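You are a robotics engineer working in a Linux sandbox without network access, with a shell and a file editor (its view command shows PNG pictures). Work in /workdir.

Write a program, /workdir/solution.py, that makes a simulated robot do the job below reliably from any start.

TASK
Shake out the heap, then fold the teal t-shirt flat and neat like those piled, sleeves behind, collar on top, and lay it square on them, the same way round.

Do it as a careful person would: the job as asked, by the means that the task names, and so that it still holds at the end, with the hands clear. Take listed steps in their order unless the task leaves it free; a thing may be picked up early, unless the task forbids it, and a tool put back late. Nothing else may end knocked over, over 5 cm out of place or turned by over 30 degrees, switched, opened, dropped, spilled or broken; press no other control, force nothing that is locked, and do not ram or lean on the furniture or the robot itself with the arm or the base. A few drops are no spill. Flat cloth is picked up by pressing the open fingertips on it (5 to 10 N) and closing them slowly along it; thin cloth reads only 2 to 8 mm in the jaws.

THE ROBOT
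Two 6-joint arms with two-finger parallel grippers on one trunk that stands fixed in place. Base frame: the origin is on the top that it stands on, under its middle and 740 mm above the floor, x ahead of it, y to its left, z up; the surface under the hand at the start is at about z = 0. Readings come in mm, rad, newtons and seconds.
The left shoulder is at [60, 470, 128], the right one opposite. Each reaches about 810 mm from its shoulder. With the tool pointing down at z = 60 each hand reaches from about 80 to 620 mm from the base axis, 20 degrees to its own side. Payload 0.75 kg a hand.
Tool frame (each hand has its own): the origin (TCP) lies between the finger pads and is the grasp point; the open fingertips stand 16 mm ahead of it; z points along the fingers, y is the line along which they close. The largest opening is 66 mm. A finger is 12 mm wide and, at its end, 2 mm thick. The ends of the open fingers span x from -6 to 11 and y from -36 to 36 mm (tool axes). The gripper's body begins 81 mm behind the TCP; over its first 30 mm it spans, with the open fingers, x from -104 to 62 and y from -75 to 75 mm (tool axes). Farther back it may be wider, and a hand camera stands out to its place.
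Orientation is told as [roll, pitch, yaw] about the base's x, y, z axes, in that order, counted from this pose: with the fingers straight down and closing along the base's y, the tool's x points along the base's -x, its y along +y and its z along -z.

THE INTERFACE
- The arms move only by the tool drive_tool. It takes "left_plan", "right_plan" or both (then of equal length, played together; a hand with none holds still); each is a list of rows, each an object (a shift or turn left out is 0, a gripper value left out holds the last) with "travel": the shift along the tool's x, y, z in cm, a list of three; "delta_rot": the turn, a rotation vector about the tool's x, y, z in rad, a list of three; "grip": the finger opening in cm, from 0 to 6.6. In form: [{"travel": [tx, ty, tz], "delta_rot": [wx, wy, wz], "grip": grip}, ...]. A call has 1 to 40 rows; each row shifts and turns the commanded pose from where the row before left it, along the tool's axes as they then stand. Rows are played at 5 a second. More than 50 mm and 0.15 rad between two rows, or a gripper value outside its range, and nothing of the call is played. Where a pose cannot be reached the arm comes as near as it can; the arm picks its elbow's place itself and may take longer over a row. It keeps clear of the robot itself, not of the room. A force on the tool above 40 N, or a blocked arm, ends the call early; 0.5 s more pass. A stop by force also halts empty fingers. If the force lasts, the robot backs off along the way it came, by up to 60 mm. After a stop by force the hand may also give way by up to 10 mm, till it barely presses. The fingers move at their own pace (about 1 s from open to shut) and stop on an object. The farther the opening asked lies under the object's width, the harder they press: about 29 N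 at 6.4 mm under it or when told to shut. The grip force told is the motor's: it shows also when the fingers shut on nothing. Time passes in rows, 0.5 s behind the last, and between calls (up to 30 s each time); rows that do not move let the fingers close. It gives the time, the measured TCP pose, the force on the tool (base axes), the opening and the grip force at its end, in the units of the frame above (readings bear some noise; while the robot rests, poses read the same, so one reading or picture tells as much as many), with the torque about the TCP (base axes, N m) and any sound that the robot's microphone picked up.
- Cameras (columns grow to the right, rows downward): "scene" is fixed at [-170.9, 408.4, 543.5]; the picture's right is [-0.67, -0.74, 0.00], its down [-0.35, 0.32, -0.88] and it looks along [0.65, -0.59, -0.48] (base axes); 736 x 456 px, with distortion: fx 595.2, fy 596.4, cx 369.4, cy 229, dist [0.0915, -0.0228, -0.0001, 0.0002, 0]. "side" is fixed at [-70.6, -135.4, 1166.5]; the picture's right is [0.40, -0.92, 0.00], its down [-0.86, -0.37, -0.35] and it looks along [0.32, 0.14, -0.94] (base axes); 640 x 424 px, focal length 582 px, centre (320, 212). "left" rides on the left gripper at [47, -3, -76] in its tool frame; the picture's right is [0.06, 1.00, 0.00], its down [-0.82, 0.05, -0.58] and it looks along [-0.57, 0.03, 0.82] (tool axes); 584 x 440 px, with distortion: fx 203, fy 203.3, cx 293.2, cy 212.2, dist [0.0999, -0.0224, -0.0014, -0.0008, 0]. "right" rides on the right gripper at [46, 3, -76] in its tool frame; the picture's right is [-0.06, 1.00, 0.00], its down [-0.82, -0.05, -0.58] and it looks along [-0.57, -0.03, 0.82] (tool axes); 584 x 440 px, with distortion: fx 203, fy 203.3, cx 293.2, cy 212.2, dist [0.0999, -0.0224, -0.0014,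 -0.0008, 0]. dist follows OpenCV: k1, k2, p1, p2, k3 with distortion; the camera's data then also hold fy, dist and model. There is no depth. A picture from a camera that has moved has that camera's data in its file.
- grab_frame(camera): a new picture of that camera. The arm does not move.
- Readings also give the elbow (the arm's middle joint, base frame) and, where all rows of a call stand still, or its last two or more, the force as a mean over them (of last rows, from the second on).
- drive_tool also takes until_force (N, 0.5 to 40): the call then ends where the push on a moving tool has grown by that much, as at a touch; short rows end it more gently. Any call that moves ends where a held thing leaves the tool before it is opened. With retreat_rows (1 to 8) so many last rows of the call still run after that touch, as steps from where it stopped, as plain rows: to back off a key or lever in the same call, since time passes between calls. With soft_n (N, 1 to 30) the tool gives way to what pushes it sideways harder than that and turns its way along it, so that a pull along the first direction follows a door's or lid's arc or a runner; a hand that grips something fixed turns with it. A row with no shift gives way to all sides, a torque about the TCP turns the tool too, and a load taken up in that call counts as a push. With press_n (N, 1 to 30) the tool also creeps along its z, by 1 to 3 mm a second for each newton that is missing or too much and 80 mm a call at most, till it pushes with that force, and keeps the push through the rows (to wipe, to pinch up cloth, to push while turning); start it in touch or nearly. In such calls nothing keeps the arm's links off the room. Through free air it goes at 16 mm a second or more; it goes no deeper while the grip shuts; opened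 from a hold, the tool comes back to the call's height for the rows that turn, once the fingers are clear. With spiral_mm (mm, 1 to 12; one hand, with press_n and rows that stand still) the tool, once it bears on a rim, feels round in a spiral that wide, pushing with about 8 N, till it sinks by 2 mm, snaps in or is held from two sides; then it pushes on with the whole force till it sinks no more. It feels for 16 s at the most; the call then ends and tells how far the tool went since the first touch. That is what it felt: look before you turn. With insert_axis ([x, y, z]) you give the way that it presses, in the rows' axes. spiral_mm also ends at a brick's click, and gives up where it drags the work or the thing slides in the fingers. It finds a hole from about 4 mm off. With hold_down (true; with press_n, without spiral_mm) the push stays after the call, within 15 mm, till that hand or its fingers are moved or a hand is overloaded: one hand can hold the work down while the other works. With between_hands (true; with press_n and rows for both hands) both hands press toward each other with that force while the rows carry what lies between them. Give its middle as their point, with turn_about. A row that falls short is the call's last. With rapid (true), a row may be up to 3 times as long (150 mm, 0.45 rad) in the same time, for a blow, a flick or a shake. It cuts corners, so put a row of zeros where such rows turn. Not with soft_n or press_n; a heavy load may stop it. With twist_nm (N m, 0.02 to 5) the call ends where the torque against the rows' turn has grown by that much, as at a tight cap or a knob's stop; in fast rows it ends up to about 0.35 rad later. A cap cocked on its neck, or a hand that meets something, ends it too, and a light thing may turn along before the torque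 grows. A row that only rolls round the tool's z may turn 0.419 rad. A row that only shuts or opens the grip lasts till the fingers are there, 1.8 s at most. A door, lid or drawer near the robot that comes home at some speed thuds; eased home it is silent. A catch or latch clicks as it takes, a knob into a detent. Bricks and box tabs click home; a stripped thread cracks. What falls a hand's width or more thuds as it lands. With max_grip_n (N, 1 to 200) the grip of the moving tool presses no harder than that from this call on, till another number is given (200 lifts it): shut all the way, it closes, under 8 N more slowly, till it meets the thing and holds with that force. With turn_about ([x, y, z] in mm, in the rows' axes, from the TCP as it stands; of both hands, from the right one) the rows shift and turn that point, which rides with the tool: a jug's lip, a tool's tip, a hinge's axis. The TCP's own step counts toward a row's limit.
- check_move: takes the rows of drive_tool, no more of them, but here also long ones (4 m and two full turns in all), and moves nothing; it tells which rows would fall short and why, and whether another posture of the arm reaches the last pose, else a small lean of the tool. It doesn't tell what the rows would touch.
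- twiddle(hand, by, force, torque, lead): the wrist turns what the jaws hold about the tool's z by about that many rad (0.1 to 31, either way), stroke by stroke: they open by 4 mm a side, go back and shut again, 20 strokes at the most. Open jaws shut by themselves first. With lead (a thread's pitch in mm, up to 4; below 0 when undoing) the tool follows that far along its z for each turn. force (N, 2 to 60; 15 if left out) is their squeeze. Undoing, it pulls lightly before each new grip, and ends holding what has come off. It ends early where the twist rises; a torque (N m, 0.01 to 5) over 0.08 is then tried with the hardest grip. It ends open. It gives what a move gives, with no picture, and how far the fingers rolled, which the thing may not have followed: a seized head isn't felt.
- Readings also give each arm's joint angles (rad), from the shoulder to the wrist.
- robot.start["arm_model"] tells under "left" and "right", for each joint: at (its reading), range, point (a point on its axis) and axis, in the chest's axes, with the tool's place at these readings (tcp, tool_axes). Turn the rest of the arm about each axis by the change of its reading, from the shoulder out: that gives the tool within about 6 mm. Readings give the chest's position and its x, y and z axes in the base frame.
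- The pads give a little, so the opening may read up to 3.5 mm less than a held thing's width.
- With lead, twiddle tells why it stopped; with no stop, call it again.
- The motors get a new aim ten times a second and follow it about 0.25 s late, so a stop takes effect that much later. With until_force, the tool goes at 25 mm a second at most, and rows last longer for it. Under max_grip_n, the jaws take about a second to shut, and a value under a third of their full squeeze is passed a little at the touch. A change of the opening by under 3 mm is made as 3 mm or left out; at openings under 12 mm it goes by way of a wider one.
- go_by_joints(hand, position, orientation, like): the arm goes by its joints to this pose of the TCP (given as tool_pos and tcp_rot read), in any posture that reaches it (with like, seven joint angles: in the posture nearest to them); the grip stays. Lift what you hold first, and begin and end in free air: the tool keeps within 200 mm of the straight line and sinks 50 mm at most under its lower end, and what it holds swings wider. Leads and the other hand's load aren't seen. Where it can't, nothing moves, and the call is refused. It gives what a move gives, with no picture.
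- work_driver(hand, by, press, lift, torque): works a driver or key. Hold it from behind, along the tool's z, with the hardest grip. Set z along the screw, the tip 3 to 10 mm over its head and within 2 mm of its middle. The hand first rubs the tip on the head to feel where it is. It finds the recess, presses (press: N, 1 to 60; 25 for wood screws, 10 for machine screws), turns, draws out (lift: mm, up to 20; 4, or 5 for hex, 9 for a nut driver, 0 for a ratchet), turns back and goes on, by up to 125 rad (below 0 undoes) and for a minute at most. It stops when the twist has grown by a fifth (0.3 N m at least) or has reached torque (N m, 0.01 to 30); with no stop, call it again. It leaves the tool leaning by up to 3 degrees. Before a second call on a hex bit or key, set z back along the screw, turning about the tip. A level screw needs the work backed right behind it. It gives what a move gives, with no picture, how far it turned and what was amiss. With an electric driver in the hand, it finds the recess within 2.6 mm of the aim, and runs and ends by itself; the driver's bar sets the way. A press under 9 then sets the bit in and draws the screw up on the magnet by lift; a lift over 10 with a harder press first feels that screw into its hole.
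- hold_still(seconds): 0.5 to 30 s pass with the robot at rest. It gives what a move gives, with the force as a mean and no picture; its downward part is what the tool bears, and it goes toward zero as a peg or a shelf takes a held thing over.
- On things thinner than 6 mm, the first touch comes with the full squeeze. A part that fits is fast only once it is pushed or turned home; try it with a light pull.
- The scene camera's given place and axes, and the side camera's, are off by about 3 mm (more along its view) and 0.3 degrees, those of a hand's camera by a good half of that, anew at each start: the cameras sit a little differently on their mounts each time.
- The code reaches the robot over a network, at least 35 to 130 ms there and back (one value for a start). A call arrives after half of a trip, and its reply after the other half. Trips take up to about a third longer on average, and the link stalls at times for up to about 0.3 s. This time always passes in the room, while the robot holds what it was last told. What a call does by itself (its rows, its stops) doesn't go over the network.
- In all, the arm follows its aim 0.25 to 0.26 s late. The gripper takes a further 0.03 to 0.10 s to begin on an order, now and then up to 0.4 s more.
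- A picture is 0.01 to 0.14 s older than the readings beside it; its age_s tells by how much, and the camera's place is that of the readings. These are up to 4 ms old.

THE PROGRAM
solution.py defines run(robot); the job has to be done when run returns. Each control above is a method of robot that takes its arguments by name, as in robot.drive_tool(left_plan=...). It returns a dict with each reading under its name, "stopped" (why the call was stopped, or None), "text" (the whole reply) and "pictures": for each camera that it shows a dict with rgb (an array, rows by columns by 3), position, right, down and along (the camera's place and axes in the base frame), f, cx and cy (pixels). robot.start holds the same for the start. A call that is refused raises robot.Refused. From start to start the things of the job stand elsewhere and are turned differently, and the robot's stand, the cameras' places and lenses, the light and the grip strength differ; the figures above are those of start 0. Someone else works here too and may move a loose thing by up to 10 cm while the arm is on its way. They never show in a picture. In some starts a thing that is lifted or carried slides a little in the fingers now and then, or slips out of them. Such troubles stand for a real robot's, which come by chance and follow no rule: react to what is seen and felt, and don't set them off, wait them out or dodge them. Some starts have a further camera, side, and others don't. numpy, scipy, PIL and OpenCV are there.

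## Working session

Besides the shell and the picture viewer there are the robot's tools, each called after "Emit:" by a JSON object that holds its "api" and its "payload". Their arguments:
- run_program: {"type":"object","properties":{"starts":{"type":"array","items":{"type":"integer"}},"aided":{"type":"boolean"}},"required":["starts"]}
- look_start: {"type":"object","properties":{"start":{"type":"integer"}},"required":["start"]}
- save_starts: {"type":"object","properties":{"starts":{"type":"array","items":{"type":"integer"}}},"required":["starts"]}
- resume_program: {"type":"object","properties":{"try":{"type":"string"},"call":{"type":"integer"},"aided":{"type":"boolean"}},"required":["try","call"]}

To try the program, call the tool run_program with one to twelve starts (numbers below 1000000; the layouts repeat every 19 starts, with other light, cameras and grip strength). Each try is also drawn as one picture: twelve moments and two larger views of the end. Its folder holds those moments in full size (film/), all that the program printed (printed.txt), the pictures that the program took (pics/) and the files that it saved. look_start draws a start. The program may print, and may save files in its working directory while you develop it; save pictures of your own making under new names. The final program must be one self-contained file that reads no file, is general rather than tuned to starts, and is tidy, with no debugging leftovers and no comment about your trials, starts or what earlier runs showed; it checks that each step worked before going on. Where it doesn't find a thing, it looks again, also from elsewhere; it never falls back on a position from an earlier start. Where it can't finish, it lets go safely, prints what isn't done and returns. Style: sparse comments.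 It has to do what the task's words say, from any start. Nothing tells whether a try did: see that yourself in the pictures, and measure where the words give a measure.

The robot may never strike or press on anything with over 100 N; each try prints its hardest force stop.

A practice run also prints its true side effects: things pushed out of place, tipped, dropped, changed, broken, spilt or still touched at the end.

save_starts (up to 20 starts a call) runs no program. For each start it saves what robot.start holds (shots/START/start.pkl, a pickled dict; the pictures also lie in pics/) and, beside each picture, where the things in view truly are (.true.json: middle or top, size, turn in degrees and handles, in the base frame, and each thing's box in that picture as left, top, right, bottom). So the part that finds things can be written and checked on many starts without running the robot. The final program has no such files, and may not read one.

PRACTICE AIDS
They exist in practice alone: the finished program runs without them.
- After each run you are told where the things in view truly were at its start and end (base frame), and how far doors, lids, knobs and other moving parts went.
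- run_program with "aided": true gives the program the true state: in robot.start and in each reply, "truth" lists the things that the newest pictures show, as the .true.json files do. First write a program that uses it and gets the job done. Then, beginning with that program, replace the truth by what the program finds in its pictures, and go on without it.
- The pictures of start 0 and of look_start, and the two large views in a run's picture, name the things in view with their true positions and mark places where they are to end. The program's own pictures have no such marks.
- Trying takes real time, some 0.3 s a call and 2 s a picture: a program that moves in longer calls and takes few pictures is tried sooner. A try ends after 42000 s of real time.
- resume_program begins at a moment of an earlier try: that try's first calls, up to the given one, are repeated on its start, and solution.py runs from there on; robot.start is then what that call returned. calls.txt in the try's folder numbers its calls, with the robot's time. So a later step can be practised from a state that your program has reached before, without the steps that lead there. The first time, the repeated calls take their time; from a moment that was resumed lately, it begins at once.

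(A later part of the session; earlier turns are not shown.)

```bash
cd /workdir; ls; ls runs | tail -20; wc -l src/*.py; cat mk.sh; cat src/motion.py
```

```text
cls.py
crop.py
dv.py
ed.py
fake.py
fake2.py
fv.py
hm.py
lay.py
lay2.py
lay3.py
lay4.py
mk.sh
mont.py
old
ort.py
pics
piles.pkl
reg.py
reg2.py
reg3.py
runs
seq.py
shots
solution.py
src
st.py
stack.py
start0
t1.py
t2.py
tables.pkl
util.py
v
017_start13
017_start14
017_start15
017_start3
017_start4
017_start5
017_start6
017_start9
018_start0
018_start1
018_start10
018_start11
018_start13
018_start14
018_start15
018_start3
018_start4
018_start5
018_start6
018_start9
   77 src/dbg.py
   11 src/e10.py
   13 src/e11.py
   20 src/e2.py
   16 src/e3.py
   18 src/e4.py
   39 src/e5.py
    6 src/e6.py
   10 src/e7.py
   11 src/e8.py
   11 src/e9.py
  592 src/job.py
  307 src/motion.py
  144 src/shapes.py
  325 src/vision.py
 1600 total
cd /workdir; cat src/motion.py src/vision.py src/shapes.py src/job.py src/dbg.py ${1:+src/$1.py} > solution.py; python -c "import solution"
import re

import cv2
import numpy as np
from scipy import ndimage
from scipy.optimize import least_squares, minimize
from scipy.spatial.transform import Rotation as Rot

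FINGERS_DOWN = np.diag([-1.0, 1.0, -1.0])
TIP = 16.0
OPEN = 66.0
UPRIGHT = np.zeros(2)
# Balls that cover a hand: x, y, z from the fingertips in tool axes, and radius.
HAND_BALLS = np.array([[0, 0, -10, 10], [0, 0, -55, 24], [0, 0, -118, 36], [0, 52, -112, 24], [0, -52, -112, 24],
                       [-76, 0, -125, 32], [42, 0, -112, 20], [0, 0, -170, 36], [0, 0, -216, 34]], float)
MAST_BALLS = np.array([[0, 0, 15, 52], [0, 0, 70, 36]] + [[0, 0, z, 22] for z in range(110, 700, 30)], float)


class Setback(Exception):
    """A step did not work."""


class NoWay(Setback):
    """A move was not begun, as the arms cannot make it safely."""


def norm(v):
    return float(np.linalg.norm(v))


def unit(v):
    return np.asarray(v, float) / max(norm(v), 1e-9)


def heading(angle):
    return np.array([np.cos(angle), np.sin(angle)])


def bearing(v):
    return float(np.arctan2(v[1], v[0]))


def wrap(angle):
    return (angle + np.pi) % (2 * np.pi) - np.pi


def perp(v):
    return np.array([-v[1], v[0]])


def at(xy, z):
    return np.array([xy[0], xy[1], z], float)


def turn(vector):
    return cv2.Rodrigues(np.asarray(vector, float))[0]


def turn_between(a, b):
    return Rot.from_matrix(a.T @ b).as_rotvec()


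def tool_axes(yaw, lean):
    """Fingers down, turned by yaw, then swung toward the level vector lean by its length."""
    return turn([lean[1], -lean[0], 0.0]) @ turn([0.0, 0.0, yaw]) @ FINGERS_DOWN


def gap(a, b):
    return float((np.linalg.norm(a[:, None, :3] - b[:, :3], axis=-1) - a[:, None, 3] - b[:, 3]).min())


class Arm:
    """One arm's geometry, calibration and aim. Places are those of the fingertips."""

    def __init__(self, name, start):
        self.name = name
        model = start["arm_model"][name]
        points = np.array(model["point"])
        self.shoulder = points[1] + start["chest position"]
        self.side = np.sign(self.shoulder[1])
        self.upper = norm(points[3] - points[1])
        self.fore = norm(points[5] - points[3])
        self.hand = norm(model["tcp"] - points[5]) + TIP
        self.fixed = np.r_[MAST_BALLS, [[*self.shoulder[:2], 35, 70], [*self.shoulder, 55]]]
        self.home = at(self.shoulder + [230, -60 * self.side, 0], 300)
        self.errors = np.zeros(9)
        self.mount = np.zeros(6)
        self.note(start)
        self.command = self.reading
        self.adopt(*self.reading)
        self.grip = self.opening if self.opening > 15 else 0.0

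    def note(self, reply):
        axes = Rot.from_euler("xyz", reply[self.name + "_tcp_rot"]).as_matrix() @ FINGERS_DOWN
        self.reading = (reply[self.name + "_tool_pos"] + TIP * axes[:, 2], axes)
        self.opening = reply[self.name + "_opening"]
        self.force = np.array(reply[self.name + "_wrist_force"])

    def adopt(self, tip, axes):
        self.tip = tip
        self.lean = unit(axes[:2, 2]) * np.arccos(np.clip(-axes[2, 2], -1, 1))
        rest = tool_axes(0.0, self.lean).T @ axes
        middle = self.azimuth(tip)
        self.yaw = middle + wrap(np.arctan2(rest[0, 1], rest[0, 0]) - middle)

    def holds(self):
        return self.grip == 0 and 0.7 < self.opening < 30

    def azimuth(self, place):
        return bearing(np.asarray(place)[:2] - self.shoulder[:2])

    def distance(self, place):
        return norm(np.asarray(place)[:2] - self.shoulder[:2])

    def elbow_and_wrist(self, tip, axes):
        d = tip - self.hand * axes[:, 2] - self.shoulder
        span = norm(d)
        bend = np.arccos(np.clip((self.upper**2 + span**2 - self.fore**2) / (2 * self.upper * span), -1, 1))
        rise = np.arctan2(norm(d[:2]), d[2]) - bend
        return self.shoulder + at(unit(d[:2]) * np.sin(rise), np.cos(rise)) * self.upper, self.shoulder + d

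    def balls(self, tip, axes):
        elbow, wrist = self.elbow_and_wrist(tip, axes)
        forearm = np.c_[np.linspace(wrist, elbow, 7)[1:], np.full(6, 30.0)]
        return np.r_[np.c_[tip + HAND_BALLS[:, :3] @ axes.T, HAND_BALLS[:, 3]], forearm]

    def joints(self, tip, axes):
        elbow, wrist = self.elbow_and_wrist(tip, axes)
        across, along = at(perp(heading(self.azimuth(wrist))), 0.0), unit(wrist - elbow)
        return [(np.array([0.0, 0.0, 1.0]), self.shoulder), (across, self.shoulder), (across, elbow),
                (along, wrist), (unit(np.cross(along, axes[:, 2])), wrist), (axes[:, 2], wrist)]

    def correction(self, joints, errors):
        """The rigid motion from where the hand is read to where it truly is."""
        rotation, shift = np.eye(3), errors[6:9].copy()
        for (axis, point), error in zip(joints, errors):
            step = turn(axis * error)
            shift += rotation @ (point - step @ point)
            rotation = rotation @ step
        return rotation, shift

    def true_tip(self):
        rotation, shift = self.correction(self.joints(*self.reading), self.errors)
        return rotation @ self.reading[0] + shift

    def strain(self, tip, axes):
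        """Above zero where the pose is out of comfortable reach."""
        elbow, wrist = self.elbow_and_wrist(tip, axes)
        span = norm(wrist - self.shoulder)
        bend = np.arccos(np.clip(unit(wrist - elbow) @ axes[:, 2], -1, 1))
        return max((span - (self.upper + self.fore - 18)) / 100, bend - 2.05)

    def reach(self, height):
        """How far from the shoulder the fingertips get at that height, with the hand stretched out."""
        return np.sqrt((self.upper + self.fore + self.hand - 30)**2 - (height - self.shoulder[2])**2)

    def axes_for(self, tip, yaw, lean):
        """The tool's axes, leaning further from the shoulder where tip is otherwise out of reach."""
        if self.strain(tip, tool_axes(yaw, lean)) <= 0:
            return tool_axes(yaw, lean)
        out = heading(self.azimuth(tip))
        straight = out * np.arctan2(self.distance(tip), self.shoulder[2] - tip[2])

        def leaning(share):
            return tool_axes(yaw, lean + share * (straight - lean))

        high = next((share for share in np.arange(1, 17) / 16 if self.strain(tip, leaning(share)) <= 0), 1.0)
        low = high - 1 / 16
        for _ in range(6):
            mid = (low + high) / 2
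            low, high = (mid, high) if self.strain(tip, leaning(mid)) > 0 else (low, mid)
        return leaning(high)

    def command_for(self, tip, yaw, lean):
        axes = self.axes_for(tip, yaw, lean)
        rotation, shift = self.correction(self.joints(tip, axes), self.errors)
        return rotation.T @ (tip - shift), rotation.T @ axes

    def route(self, tip, **end):
        """Steps to tip that swerve round the mast and the arm's own base."""
        count = max(1, int(norm(tip - self.tip) / 90))
        steps = []
        for t in np.arange(1, count + 1) / count:
            place = self.tip + t * (tip - self.tip)
            for centre in (np.zeros(2), self.shoulder[:2]):
                first, last = (min(200.0, norm(p[:2] - centre)) for p in (self.tip, tip))
                radius = min(200.0, first + 300 * t, last + 300 * (1 - t))
                place[:2] = centre + unit(place[:2] - centre) * max(radius, norm(place[:2] - centre))
            steps.append({"tip": place, **{k: getattr(self, k) + t * (v - getattr(self, k)) for k, v in end.items()}})
        return steps

    def leg(self, step, count):
        """Rows from the present aim to that of step, the poses on the way, and the state after them."""
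        tip, yaw = np.asarray(step.get("tip", self.tip), float), step.get("yaw", self.yaw)
        lean, grip = np.asarray(step.get("lean", self.lean), float), step.get("grip", self.grip)
        last_tip, last_axes = self.command
        first_tip, first_axes = self.command_for(self.tip, self.yaw, self.lean)
        lag, twist = last_tip - first_tip, turn_between(first_axes, last_axes)
        rows, poses = [], []
        for t in np.arange(1, count + 1) / count:
            place, axes = self.command_for(self.tip + t * (tip - self.tip), self.yaw + t * (yaw - self.yaw),
                                           self.lean + t * (lean - self.lean))
            place, axes = place + (1 - t) * lag, axes @ turn((1 - t) * twist)
            travel = place - last_tip - TIP * (axes[:, 2] - last_axes[:, 2])
            rows.append({"travel": (last_axes.T @ travel / 10).tolist(),
                         "delta_rot": turn_between(last_axes, axes).tolist(),
                         "grip": float(np.clip(grip, 0, OPEN)) / 10})
            poses.append((place, axes))
            last_tip, last_axes = place, axes
        return rows, poses, (tip, yaw, lean, grip, (last_tip, last_axes))

    def state(self):
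        return self.tip, self.yaw, self.lean, self.grip, self.command

    def restore(self, state):
        self.tip, self.yaw, self.lean, self.grip, self.command = state


class Mover:
    def __init__(self, robot):
        self.robot = robot
        self.arms = (Arm("left", robot.start), Arm("right", robot.start))
        self.reply = robot.start

    def clearance(self, poses):
        """The least gap between the arms at these poses, and from them to the rest of the robot."""
        balls = [arm.balls(*pose) for arm, pose in poses.items()]
        gaps = [gap(b, arm.fixed) for b, arm in zip(balls, poses)]
        return min(gaps + [gap(*balls)] if len(balls) == 2 else gaps)

    def rows_for(self, paths, speed, rapid):
        most_travel, most_turn = (148.0, 0.44) if rapid else (49.5, 0.148)
        plans, aims = {arm: [] for arm in paths}, []
        least = min(0.0, self.clearance({arm: arm.command for arm in self.arms}) - 3)
        for k in range(max(map(len, paths.values()))):
            steps = {arm: path[k] if k < len(path) else {} for arm, path in paths.items()}
            count = 1
            for arm, step in steps.items():
                way = norm(step.get("tip", arm.tip) - arm.tip)
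                count = max(count, step.get("rows", 1), int(np.ceil(5 * way / step.get("speed", speed))))
            while True:
                legs = {arm: arm.leg(step, count) for arm, step in steps.items()}
                excess = max(max(norm(row["delta_rot"]) / most_turn, 10 * norm(row["travel"]) / most_travel)
                             for leg in legs.values() for row in leg[0])
                if excess <= 1:
                    break
                if count > 120:
                    raise NoWay("no smooth way for the arm")
                count = max(count + 1, int(count * min(excess, 3)))
            for i in range(count):
                if self.clearance({arm: legs[arm][1][i] if arm in legs else arm.command for arm in self.arms}) < least:
                    raise NoWay("an arm would touch the robot")
            for arm, (rows, _, state) in legs.items():
                plans[arm] += rows
                arm.restore(state)
            aims += [(k, {arm: dict(zip(("tip", "yaw", "lean", "grip"), arm.state())) for arm in paths})] * count
        return plans, aims

    def go(self, paths, speed=240.0, **options):
        """Play paths together. A path is a list of steps: dicts of tip, yaw, lean, grip, rows and speed."""
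        before = [arm.state() for arm in self.arms]
        try:
            plans, aims = self.rows_for(paths, speed, options.get("rapid"))
        except NoWay:
            for arm, state in zip(self.arms, before):
                arm.restore(state)
            raise
        size = int(np.ceil(len(aims) / np.ceil(len(aims) / 40)))
        for first in range(0, len(aims), size):
            self.reply = self.robot.drive_tool(
                **{arm.name + "_plan": rows[first:first + size] for arm, rows in plans.items()}, **options)
            for arm in self.arms:
                arm.note(self.reply)
            why = self.reply["stopped"]
            if not why:
                continue
            row = re.search(r"row (\d+)", why)
            k, aim = aims[min(first + (int(row[1]) - 1 if row else 0), len(aims) - 1)]
            for arm in paths:
                arm.command, arm.grip = arm.reading, aim[arm]["grip"]
                arm.adopt(arm.true_tip(), arm.reading[1])
            # Cloth that only settles in the jaws stops a move too.
            if "left the tool" in why and all(arm.holds() for arm in paths if arm.grip == 0):
                return self.go({arm: [aim[arm]] + path[k + 1:] for arm, path in paths.items()}, speed, **options)
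            raise Setback(why.split(";")[0])

    def travel(self, goals):
        """Take the hands to their goals: straight, or else turning them beside their own shoulders first."""
        def paths(goals):
            return {arm: arm.route(**goal) + [{}] for arm, goal in goals.items()}

        try:
            self.go(paths(goals))
        except NoWay:
            for arm in goals:
                self.go(paths({arm: dict(tip=arm.home)}))
            self.go({arm: [dict(goal, tip=arm.home)] for arm, goal in goals.items()})
            for arm, goal in goals.items():
                self.go(paths({arm: goal}))

    def settle(self, arms):
        """In free air, take what the hands are off their aims as a fault of the commands."""
        for arm in arms:
            error = arm.true_tip() - arm.tip
            error[2] -= np.clip(error[2], -25, 14)
            turned = norm(turn_between(arm.command[1], arm.reading[1])) > 0.15
            arm.command = (arm.command[0] + error, arm.reading[1] if turned else arm.command[1])
```

```bash
cd /workdir; cat src/vision.py src/shapes.py
```

```text
CELL = 2.0
MAP_X, MAP_Y = np.meshgrid(np.arange(800, -440, -CELL), np.arange(760, -760, -CELL), indexing="ij")
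MAP_XY = np.stack([MAP_X, MAP_Y], -1)
WOOD = np.array([170.0, 131.0, 75.0])


def cells(points):
    """Map column and row of places on the table."""
    points = np.asarray(points, float)
    return np.stack([MAP_Y[0, 0] - points[..., 1], MAP_X[0, 0] - points[..., 0]], -1) / CELL


def places(pixels):
    pixels = np.asarray(pixels, float)
    return np.stack([MAP_X[0, 0] - CELL * pixels[..., 1], MAP_Y[0, 0] - CELL * pixels[..., 0]], -1)


def sample(field, points):
    u, v = np.moveaxis(cells(points), -1, 0)
    return ndimage.map_coordinates(field, [np.ravel(v), np.ravel(u)], output=float, order=1,
                                   mode="nearest").reshape(np.shape(u))


def morph(mask, operation, radius):
    size = 2 * int(round(radius / CELL)) + 1
    disc = cv2.getStructuringElement(cv2.MORPH_ELLIPSE, (size, size))
    return cv2.morphologyEx(mask.astype(np.uint8), operation, disc) > 0


def area(mask):
    return float(mask.sum()) * CELL**2


def patches(mask, least):
    """The connected parts of mask that have at least that area, largest first."""
    labels, _ = ndimage.label(mask)
    sizes = np.bincount(labels.ravel())[1:] * CELL**2
    return [labels == k + 1 for k in np.argsort(-sizes) if sizes[k] >= least]


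def hull(points):
    mask = np.zeros(MAP_X.shape, np.uint8)
    cv2.fillConvexPoly(mask, cv2.convexHull(np.round(cells(points)).astype(np.int32)), 1)
    return mask > 0


def depth_inside(mask):
    """The distance to mask's edge, below zero outside."""
    inside, outside = (cv2.distanceTransform(m.astype(np.uint8), cv2.DIST_L2, 0) for m in (mask, ~mask))
    return np.where(mask, inside - 0.5, 0.5 - outside) * CELL


def near(centre, radius):
    return np.hypot(MAP_X - centre[0], MAP_Y - centre[1]) < radius


def is_teal(rgb):
    r, g, b = np.moveaxis(rgb.astype(np.float32), -1, 0)
    return (g - r > 0.09 * (g + r) + 4) & (b > 0.4 * g) & (b < 1.4 * g)


def warmth(rgb):
    r, g, b = np.moveaxis(rgb.astype(np.float32), -1, 0)
    return (r - b) * (r >= g)


def wood_colour(rgb):
    """The median colour of the warmest part of a picture, or None if it shows little wood."""
    pixels = rgb[::3, ::3].reshape(-1, 3).astype(float)
    pixels = pixels[(warmth(pixels) > 35) & (pixels.max(1) < 250)]
    if len(pixels) < 1500:
        return None
    share = warmth(pixels) / pixels[:, 0]
    return np.median(pixels[share >= np.median(share)], axis=0)


class View:
    """A picture with its camera's pose."""

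    def __init__(self, picture, gains=1.0):
        self.rgb = np.clip(picture["rgb"] * gains, 0, 255).astype(np.uint8)
        self.position = np.array(picture["position"], float)
        self.axes = np.array([picture["right"], picture["down"], picture["along"]], float).T
        self.focal = np.array([picture["f"], picture.get("fy", picture["f"])], float)
        self.centre = np.array([picture["cx"], picture["cy"]], float)
        self.dist = picture.get("dist", [0.0] * 5)
        warm = warmth(self.rgb)
        self.wood_warmth = float(np.percentile(np.r_[warm[warm > 35], 100], 80))

    def moved(self, rotation, shift, mount=np.zeros(6)):
        view = object.__new__(View)
        view.__dict__.update(self.__dict__)
        view.position = rotation @ (self.position + self.axes @ mount[3:]) + shift
        view.axes = rotation @ self.axes @ turn(mount[:3])
        return view

    def remounted(self, mount):
        return self.moved(np.eye(3), 0.0, mount)

    def project(self, points):
        d = (np.asarray(points, float) - self.position) @ self.axes
        depth = np.maximum(d[..., 2], 1e-3)
        x, y = d[..., 0] / depth, d[..., 1] / depth
        k1, k2, p1, p2, k3 = self.dist
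        behind = x * x + y * y > 3.0
        r2 = np.minimum(x * x + y * y, 3.0)
        gain = 1 + r2 * (k1 + r2 * (k2 + r2 * k3))
        pixels = np.stack([x * gain + 2 * p1 * x * y + p2 * (r2 + 2 * x * x),
                           y * gain + 2 * p2 * x * y + p1 * (r2 + 2 * y * y)], -1) * self.focal + self.centre
        pixels[behind] = -99.0
        return pixels

    def plan(self, height=0.0, most_slant=1.6):
        """The picture laid on the map, true for things at that height. Black where unseen."""
        within = near(self.position, most_slant * (self.position[2] - height))
        pixels = np.full(MAP_XY.shape, -99, np.float32)
        pixels[within] = self.project(np.pad(MAP_XY[within], ((0, 0), (0, 1)), constant_values=height))
        inside = ((pixels > 1) & (pixels < np.array(self.rgb.shape[1::-1]) - 2)).all(-1)
        return cv2.remap(self.rgb, pixels, None, cv2.INTER_LINEAR) * inside[..., None]

    def cast(self, points, height):
        """Where points appear on the plan for that height."""
        rays = np.asarray(points, float) - self.position
        return self.position[:2] + rays[..., :2] * (height - self.position[2]) / rays[..., 2:]

    def is_wood(self, plan, share=0.45):
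        return warmth(plan) > share * self.wood_warmth


def grain(view, most_slant=1.6):
    """The fine pattern of the table top on the map, and where it is seen."""
    plan = view.plan(0.0, most_slant)
    wood = morph(view.is_wood(plan), cv2.MORPH_CLOSE, 10)
    weight = (morph(wood, cv2.MORPH_ERODE, 5) & ~morph(is_teal(plan), cv2.MORPH_DILATE, 12)).astype(np.float32)
    light = np.log(cv2.cvtColor(plan, cv2.COLOR_RGB2GRAY).astype(np.float32) + 5) * weight
    fine, coarse = (cv2.GaussianBlur(light, (0, 0), s) / (cv2.GaussianBlur(weight, (0, 0), s) + 1e-3) for s in (0.8, 5))
    return (fine - coarse) * weight, weight


def grain_matches(reference, view, search, half=22):
    """Pixels of view and the places on the table that they show."""
    pattern, seen = grain(view)
    usable = np.minimum(*(cv2.blur(m, (2 * half + 1,) * 2) for m in (seen, reference[1]))) > 0.75
    edge = half + search
    here, there = [], []
    for v, u in np.argwhere(usable[edge:-edge:14, edge:-edge:14]) * 14 + edge:
        score = cv2.matchTemplate(reference[0][v - edge:v + edge + 1, u - edge:u + edge + 1],
                                  pattern[v - half:v + half + 1, u - half:u + half + 1], cv2.TM_CCOEFF_NORMED)
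        j, i = np.unravel_index(score.argmax(), score.shape)
        if score[j, i] < 0.45 or min(i, j) == 0 or max(i, j) == 2 * search:
            continue
        s = score[j - 1:j + 2, i - 1:i + 2].astype(float)
        mixed = (s[0, 2] + s[2, 0] - s[0, 0] - s[2, 2]) / 4
        sharpness = np.array([[2 * s[1, 1] - s[1, 0] - s[1, 2], mixed], [mixed, 2 * s[1, 1] - s[0, 1] - s[2, 1]]])
        if np.linalg.eigvalsh(sharpness)[0] > 0.002:
            fraction = np.linalg.solve(sharpness, [(s[1, 2] - s[1, 0]) / 2, (s[2, 1] - s[0, 1]) / 2])
            here.append([u, v])
            there.append([u + i - search, v + j - search] + np.clip(fraction, -1, 1))
    if len(here) < 12:
        return None
    here, there = (np.pad(places(p), ((0, 0), (0, 1))) for p in (here, there))
    return view.project(here), there


def register(reference, view, searches=(22, 8, 4), spread=(0.08, 20.0)):
    """The change of view's pose that lays its table pattern on the reference, with the matches."""
    mount, scale = np.zeros(6), np.repeat(spread, 3)
    for search in searches:
        found = grain_matches(reference, view.remounted(mount), search)
        if found is None:
            return None
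        pixels, points = found
        for tolerance in (8, 3, 1.5) if search > 4 else (1,):
            mount = least_squares(lambda x: np.r_[(view.remounted(x).project(points) - pixels).ravel(), x / scale],
                                  mount, loss="cauchy", f_scale=tolerance, x_scale=scale).x
    good = np.linalg.norm(view.remounted(mount).project(points) - pixels, axis=1) < 2.0
    if good.sum() < 12 or good.mean() < 0.6:
        return None
    return mount, pixels[good], points[good]


def hand_view(arm, view, joints, errors, mount):
    return view.moved(*arm.correction(joints, errors), mount)


def fit_arm(arm, samples):
    """Joint offsets and camera mount from pictures matched to the table."""
    spread = np.array([0.015, 0.008, 0.008, 0.05, 0.05, 0.05, 6, 6, 3, 0.004, 0.004, 0.004, 1.5, 1.5, 1.5])

    def misfit(x):
        parts = [(hand_view(arm, view, joints, x[:9], x[9:]).project(points) - pixels).ravel() / np.sqrt(len(pixels) / 6)
                 for view, joints, pixels, points in samples]
        return np.concatenate(parts + [x / spread])

    x = least_squares(misfit, np.r_[arm.errors, arm.mount], x_scale=spread, loss="soft_l1").x
    arm.errors, arm.mount = x[:9], x[9:]


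class Sight:
    """What several views together show at one height: cloth is what one sees teal and none sees as table."""

    def __init__(self, views, height, pile=None):
        self.views = views
        teal, self.wood, self.white = (np.zeros(MAP_X.shape, bool) for _ in range(3))
        self.seen = near((0, 0), 60)
        for view in views:
            plan = view.plan(height, 1.3)
            clear = ~morph(hull(view.cast(pile.corners(), height)), cv2.MORPH_DILATE, 5) if pile else True
            green = is_teal(plan)
            print_ = prints(plan, green)
            teal |= (green | print_) & clear
            self.white |= print_ & clear
            for patch in patches(morph(view.is_wood(plan) & ~print_, cv2.MORPH_OPEN, 2), 1500):
                self.wood |= patch
            self.seen |= green | (plan.max(-1) > 75)
        self.seen |= self.wood
        self.teal = morph(ndimage.binary_fill_holes(teal & ~self.wood), cv2.MORPH_OPEN, 4)
        self.cloth = (patches(self.teal, 5000) or [np.zeros_like(teal)])[0]
        self.points = MAP_XY[self.cloth]
        self.depth = depth_inside(self.cloth)

    def inward(self, place, distance):
        """The point that lies so much deeper in the cloth than place."""
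        ring = np.array([heading(angle) for angle in np.arange(8) * np.pi / 4])
        return place + distance * unit(sample(self.depth, place + 12 * ring) @ ring)


def prints(plan, teal):
    """Where a plan shows the flower print: white petals on the cloth and what they enclose."""
    bright = plan.min(-1) > 2.2 * np.median(np.r_[plan[teal].min(-1), 30]) + 15
    found = np.zeros_like(teal)
    labels, _ = ndimage.label(ndimage.binary_fill_holes(morph(teal, cv2.MORPH_CLOSE, 2)) & ~teal)
    for k, box in enumerate(ndimage.find_objects(labels)):
        hole = labels[box] == k + 1
        if 200 < area(hole) < 12000 and bright[box][hole].mean() > 0.45:
            found[box] |= hole
    return found


class Eyes:
    """The cameras. Hand pictures are tied to one another by the grain of the table."""

    POSES = [(300, 260, 230, -0.9, -0.1, 0.2), (250, 170, 190, -2.0, 0.1, 0.2), (330, 160, 210, -2.3, -0.1, -0.25),
             (150, 190, 190, -1.2, -0.25, 0.1), (200, 160, 200, 0.0, -0.3, -0.3), (300, 230, 340, -0.6, 0.25, -0.1),
             (140, 300, 280, -1.9, -0.2, -0.3), (360, 400, 300, 0.0, 0.2, 0.0)]

    def __init__(self, mover):
        self.mover = mover
        self.overhead = ["side"] if "side" in mover.reply["pictures"] else []
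        self.atlas = None
        self.casts = {}

    def grab(self, camera):
        """A new view, with the camera's colour cast taken out by the colour of the table."""
        picture = self.mover.robot.grab_frame(camera=camera)["pictures"][camera]
        colours = self.casts.setdefault(camera, [])
        colour = wood_colour(picture["rgb"])
        if colour is not None:
            colours.append(colour)
        return View(picture, WOOD / np.median(colours or [WOOD], axis=0))

    def extend(self, view):
        pattern, seen = grain(view, 1.2)
        self.atlas = np.where(self.atlas[1] > 0, self.atlas[0], pattern), np.maximum(self.atlas[1], seen)

    def calibrate(self):
        """Measure how far each hand truly lies from its readings. Returns the views taken."""
        arms = self.mover.arms
        self.mover.go({arm: arm.route(at(arm.shoulder + [210, 30 * arm.side, 0], 300), yaw=0.3 * arm.side,
                                      lean=UPRIGHT, grip=OPEN) for arm in arms})
        fixed = [self.grab(camera) for camera in self.overhead + ["scene"]]
        self.atlas = grain(fixed[0], 2.5)
        shots = {arm: [] for arm in arms}
        for x, y, z, yaw, *lean in self.POSES:
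            self.mover.go({arm: [dict(tip=np.array([x, y * arm.side, z]), yaw=yaw * arm.side,
                                      lean=np.multiply(lean, [1, arm.side])), {}] for arm in arms})
            for arm in arms:
                shots[arm].append((self.grab(arm.name), arm.joints(*arm.reading)))
        for _ in range(2):
            views = []
            for arm in arms:
                samples = []
                for view, joints in shots[arm]:
                    guess = hand_view(arm, view, joints, arm.errors, arm.mount)
                    found = register(self.atlas, guess)
                    if found:
                        samples.append((view, joints, *found[1:]))
                        views.append(guess.remounted(found[0]))
                fit_arm(arm, samples)
            for view in views:
                self.extend(view)
        return fixed + (views or [hand_view(arm, *shot, arm.errors, arm.mount) for arm in arms for shot in shots[arm]])

    def from_hand(self, arm):
        view = hand_view(arm, self.grab(arm.name), arm.joints(*arm.reading), arm.errors, arm.mount)
        found = register(self.atlas, view, (8, 4), (0.01, 3.0))
        if found:
            view = view.remounted(found[0])
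            self.extend(view)
        return view

    def glance(self, arms):
        return [self.from_hand(arm) for arm in arms] + [self.grab(camera) for camera in self.overhead]

    def perch(self, arm, centre, height, back, swing):
        """Steps to a pose from which the hand's camera looks down on centre."""
        angle = arm.azimuth(centre) + swing * arm.side
        radius = np.clip(arm.distance(centre) - back, 190, 430)
        place = arm.shoulder[:2] + radius * heading(angle)
        place = unit(place) * max(norm(place), 210)
        tilt = np.arctan2(norm(centre - place) + 47, height + 92) - 0.15
        yaw = arm.azimuth(place) + wrap(bearing(centre - place) - arm.azimuth(place))
        rise = [dict(tip=at(arm.tip, 130))] if arm.tip[2] < 125 else []
        return rise, dict(tip=at(place, height), yaw=yaw, lean=unit(centre - place) * min(tilt, 0.6), grip=OPEN)

    def look(self, centre, arms=None, height=360.0, back=200.0, swing=0.0):
        arms = arms or self.mover.arms
        poses = {arm: self.perch(arm, np.asarray(centre, float), height, back, swing) for arm in arms}
        if any(rise for rise, _ in poses.values()):
            self.mover.go({arm: rise for arm, (rise, _) in poses.items() if rise})
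        self.mover.travel({arm: pose for arm, (_, pose) in poses.items()})
        self.mover.settle(arms)
        return self.glance(arms)


# Half of the spread shirt's outline: distance from the hem, distance from the middle line.
HALF_SHIRT = np.array([(0, 0), (2, 157), (253, 159), (254, 196), (330, 237), (388, 158), (416, 100), (434, 51), (423, 0)])
SHIRT_LENGTH = 434.0
BODY_HALF = 158.0


def trace(corners, step=12.0):
    return np.concatenate([np.linspace(a, b, int(norm(b - a) / step) + 1, endpoint=False)
                           for a, b in zip(corners[:-1], corners[1:])])


SHIRT_OUTLINE = trace(np.r_[HALF_SHIRT, HALF_SHIRT[-2::-1] * [1, -1]].astype(float))
BODY_OUTLINE = SHIRT_OUTLINE[(SHIRT_OUTLINE[:, 0] < 240) | (SHIRT_OUTLINE[:, 0] > 395)]


def grid(along, across, count=(8, 12)):
    return np.stack(np.meshgrid(np.linspace(*along, count[0]), np.linspace(*across, count[1])), -1).reshape(-1, 2)


class Frame:
    """Axes on the table. For the shirt they start at the hem's middle and point to the collar and to the left."""

    def __init__(self, origin, angle):
        self.origin, self.angle = np.asarray(origin, float), float(angle)
        self.along = heading(angle)
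        self.across = perp(self.along)

    def place(self, coords):
        return self.origin + np.asarray(coords, float) @ np.array([self.along, self.across])

    def coords(self, points):
        return (points - self.origin) @ np.array([self.along, self.across]).T


def fit_outline(depth, outline, guesses):
    """The frame that lays outline best on the edge of a shape, and its cost."""
    fits = [least_squares(lambda x: sample(depth, Frame(x[:2], x[2]).place(outline)), [*guess.origin, guess.angle],
                          loss="cauchy", f_scale=5, x_scale=(1, 1, 0.005), max_nfev=40)
            for guess in guesses]
    best = min(fits, key=lambda fit: fit.cost)
    return Frame(best.x[:2], wrap(best.x[2])), best.cost / len(outline)


def extreme(points, direction, band=4.0):
    reach = points @ unit(direction)
    return points[reach > reach.max() - band].mean(0)


def borders(coords, low, high):
    """The median right and left border of a shape between two distances along its frame."""
    rows = [coords[(coords[:, 0] >= s) & (coords[:, 0] < s + 6), 1] for s in np.arange(low, high, 6)]
    ends = [(row.min(), row.max()) for row in rows if len(row)]
    if not ends:
        raise Setback("the cloth is not where it should be")
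    return np.median(ends, axis=0)


def hems(sight):
    """Frames in which the cloth ends like the shirt's hem, each with its misfit in mm."""
    outline = trace(np.array([(110, 154), (0, 154), (0, -154), (110, -154)], float))
    inside = grid((25, 130), (-125, 125))
    found = []
    for angle in np.arange(0, 2 * np.pi, np.pi / 12):
        coords = Frame((0, 0), angle).coords(sight.points)
        low = np.percentile(coords[:, 0], 1.5)
        end = coords[coords[:, 0] < low + 90, 1]
        guess = Frame(Frame((0, 0), angle).place((low, (end.min() + end.max()) / 2)), angle)
        frame, _ = fit_outline(sight.depth, outline, [guess])
        misfit = (np.minimum(abs(sample(sight.depth, frame.place(outline))), 30).mean()
                  + 40 * (sample(sight.depth, frame.place(inside)) < 0).mean())
        if all(norm(frame.origin - other.origin) > 30 for other, _ in found):
            found.append((frame, misfit))
    return found


class Pile(Frame):
    """The pile: its axes start at its middle and point from the collars to the fold."""

    def __init__(self, origin, angle, length=222.0, width=180.0, height=42.0):
        super().__init__(origin, angle)
        self.length, self.width, self.height = length, width, height
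        self.flower = self.place((45, 0))

    def corners(self):
        return np.array([at(self.place((s * self.length / 2, v * self.width / 2)), z)
                         for s in (1, -1) for v in (1, -1) for z in (0, self.height)])

    def gap(self, balls):
        offsets = np.c_[abs(self.coords(balls[:, :2])), balls[:, 2]] - (self.length / 2, self.width / 2, self.height + 6)
        return float((np.linalg.norm(np.maximum(offsets, 0), axis=1) - balls[:, 3]).min())

    def footprint(self):
        return hull(self.corners()[:, :2])


def flowers(view, height):
    """The middles of the whole flower prints that view shows, taken to lie at that height."""
    plan = view.plan(height, 2.5)
    return [MAP_XY[patch].mean(0) for patch in patches(prints(plan, is_teal(plan)), 2200)]


def locate_flower(views, guess, radius=70.0):
    """The point nearest to the lines of sight to the flower at about guess, or None if no view shows it."""
    matrix, target, seen = np.diag([0, 0, 2e-3]), np.array([0, 0, 2e-3 * guess[2]]), False
    for view in views:
        for place in flowers(view, guess[2]):
            if norm(place - guess[:2]) < radius:
                ray = unit(at(place, guess[2]) - view.position)
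                across = np.eye(3) - np.outer(ray, ray)
                matrix, target, seen = matrix + across, target + across @ view.position, True
    return np.linalg.solve(matrix, target) if seen else None


def fit_pile(views, flower):
    """The pile under that flower, and how ill its outline fits."""
    sight = Sight(views, 0.7 * flower[2])
    depth = depth_inside(sight.teal & near(flower, 200))
    outline = trace(np.array([(-105, 90), (111, 90), (111, -90), (-105, -90), (-105, 90)], float))
    guesses = [Frame(flower[:2] - 45 * heading(angle), angle) for angle in np.arange(0, 2 * np.pi, np.pi / 12)]
    guesses.sort(key=lambda guess: np.minimum(abs(sample(depth, guess.place(outline))), 20).mean())
    frame, cost = fit_outline(depth, outline, guesses[:1])
    coords = frame.coords(MAP_XY[depth > 0])
    coords = coords[(abs(coords) < (135, 110)).all(1)]
    right, left = borders(coords, -80, 80)
    front, back = borders(coords[:, ::-1], -66, 66)
    front = min(front, *(borders(coords[:, ::-1], v - 9, v + 9)[0] for v in (-52, 52)))
    pile = Pile(frame.place(((front + back) / 2, (left + right) / 2)), frame.angle, back - front, left - right, flower[2])
    pile.flower = flower[:2]
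    return pile, cost


def table_top(views):
    """The table on the map: the hull of what most views show as wood around the robot."""
    votes = np.zeros(MAP_X.shape)
    for view in views:
        plan = view.plan(0.0, 1.5)
        votes += 1.5 * view.is_wood(plan, 0.62) - (~view.is_wood(plan) & ~is_teal(plan) & (plan.max(-1) > 60))
    wood = morph(morph(votes > 0, cv2.MORPH_CLOSE, 6), cv2.MORPH_OPEN, 16)
    parts = [part for part in patches(wood, 10000) if area(part & near((80, 0), 300)) > 5000]
    if not parts:
        raise Setback("the table is not seen")
    return hull(MAP_XY[np.any(parts, axis=0)])
```

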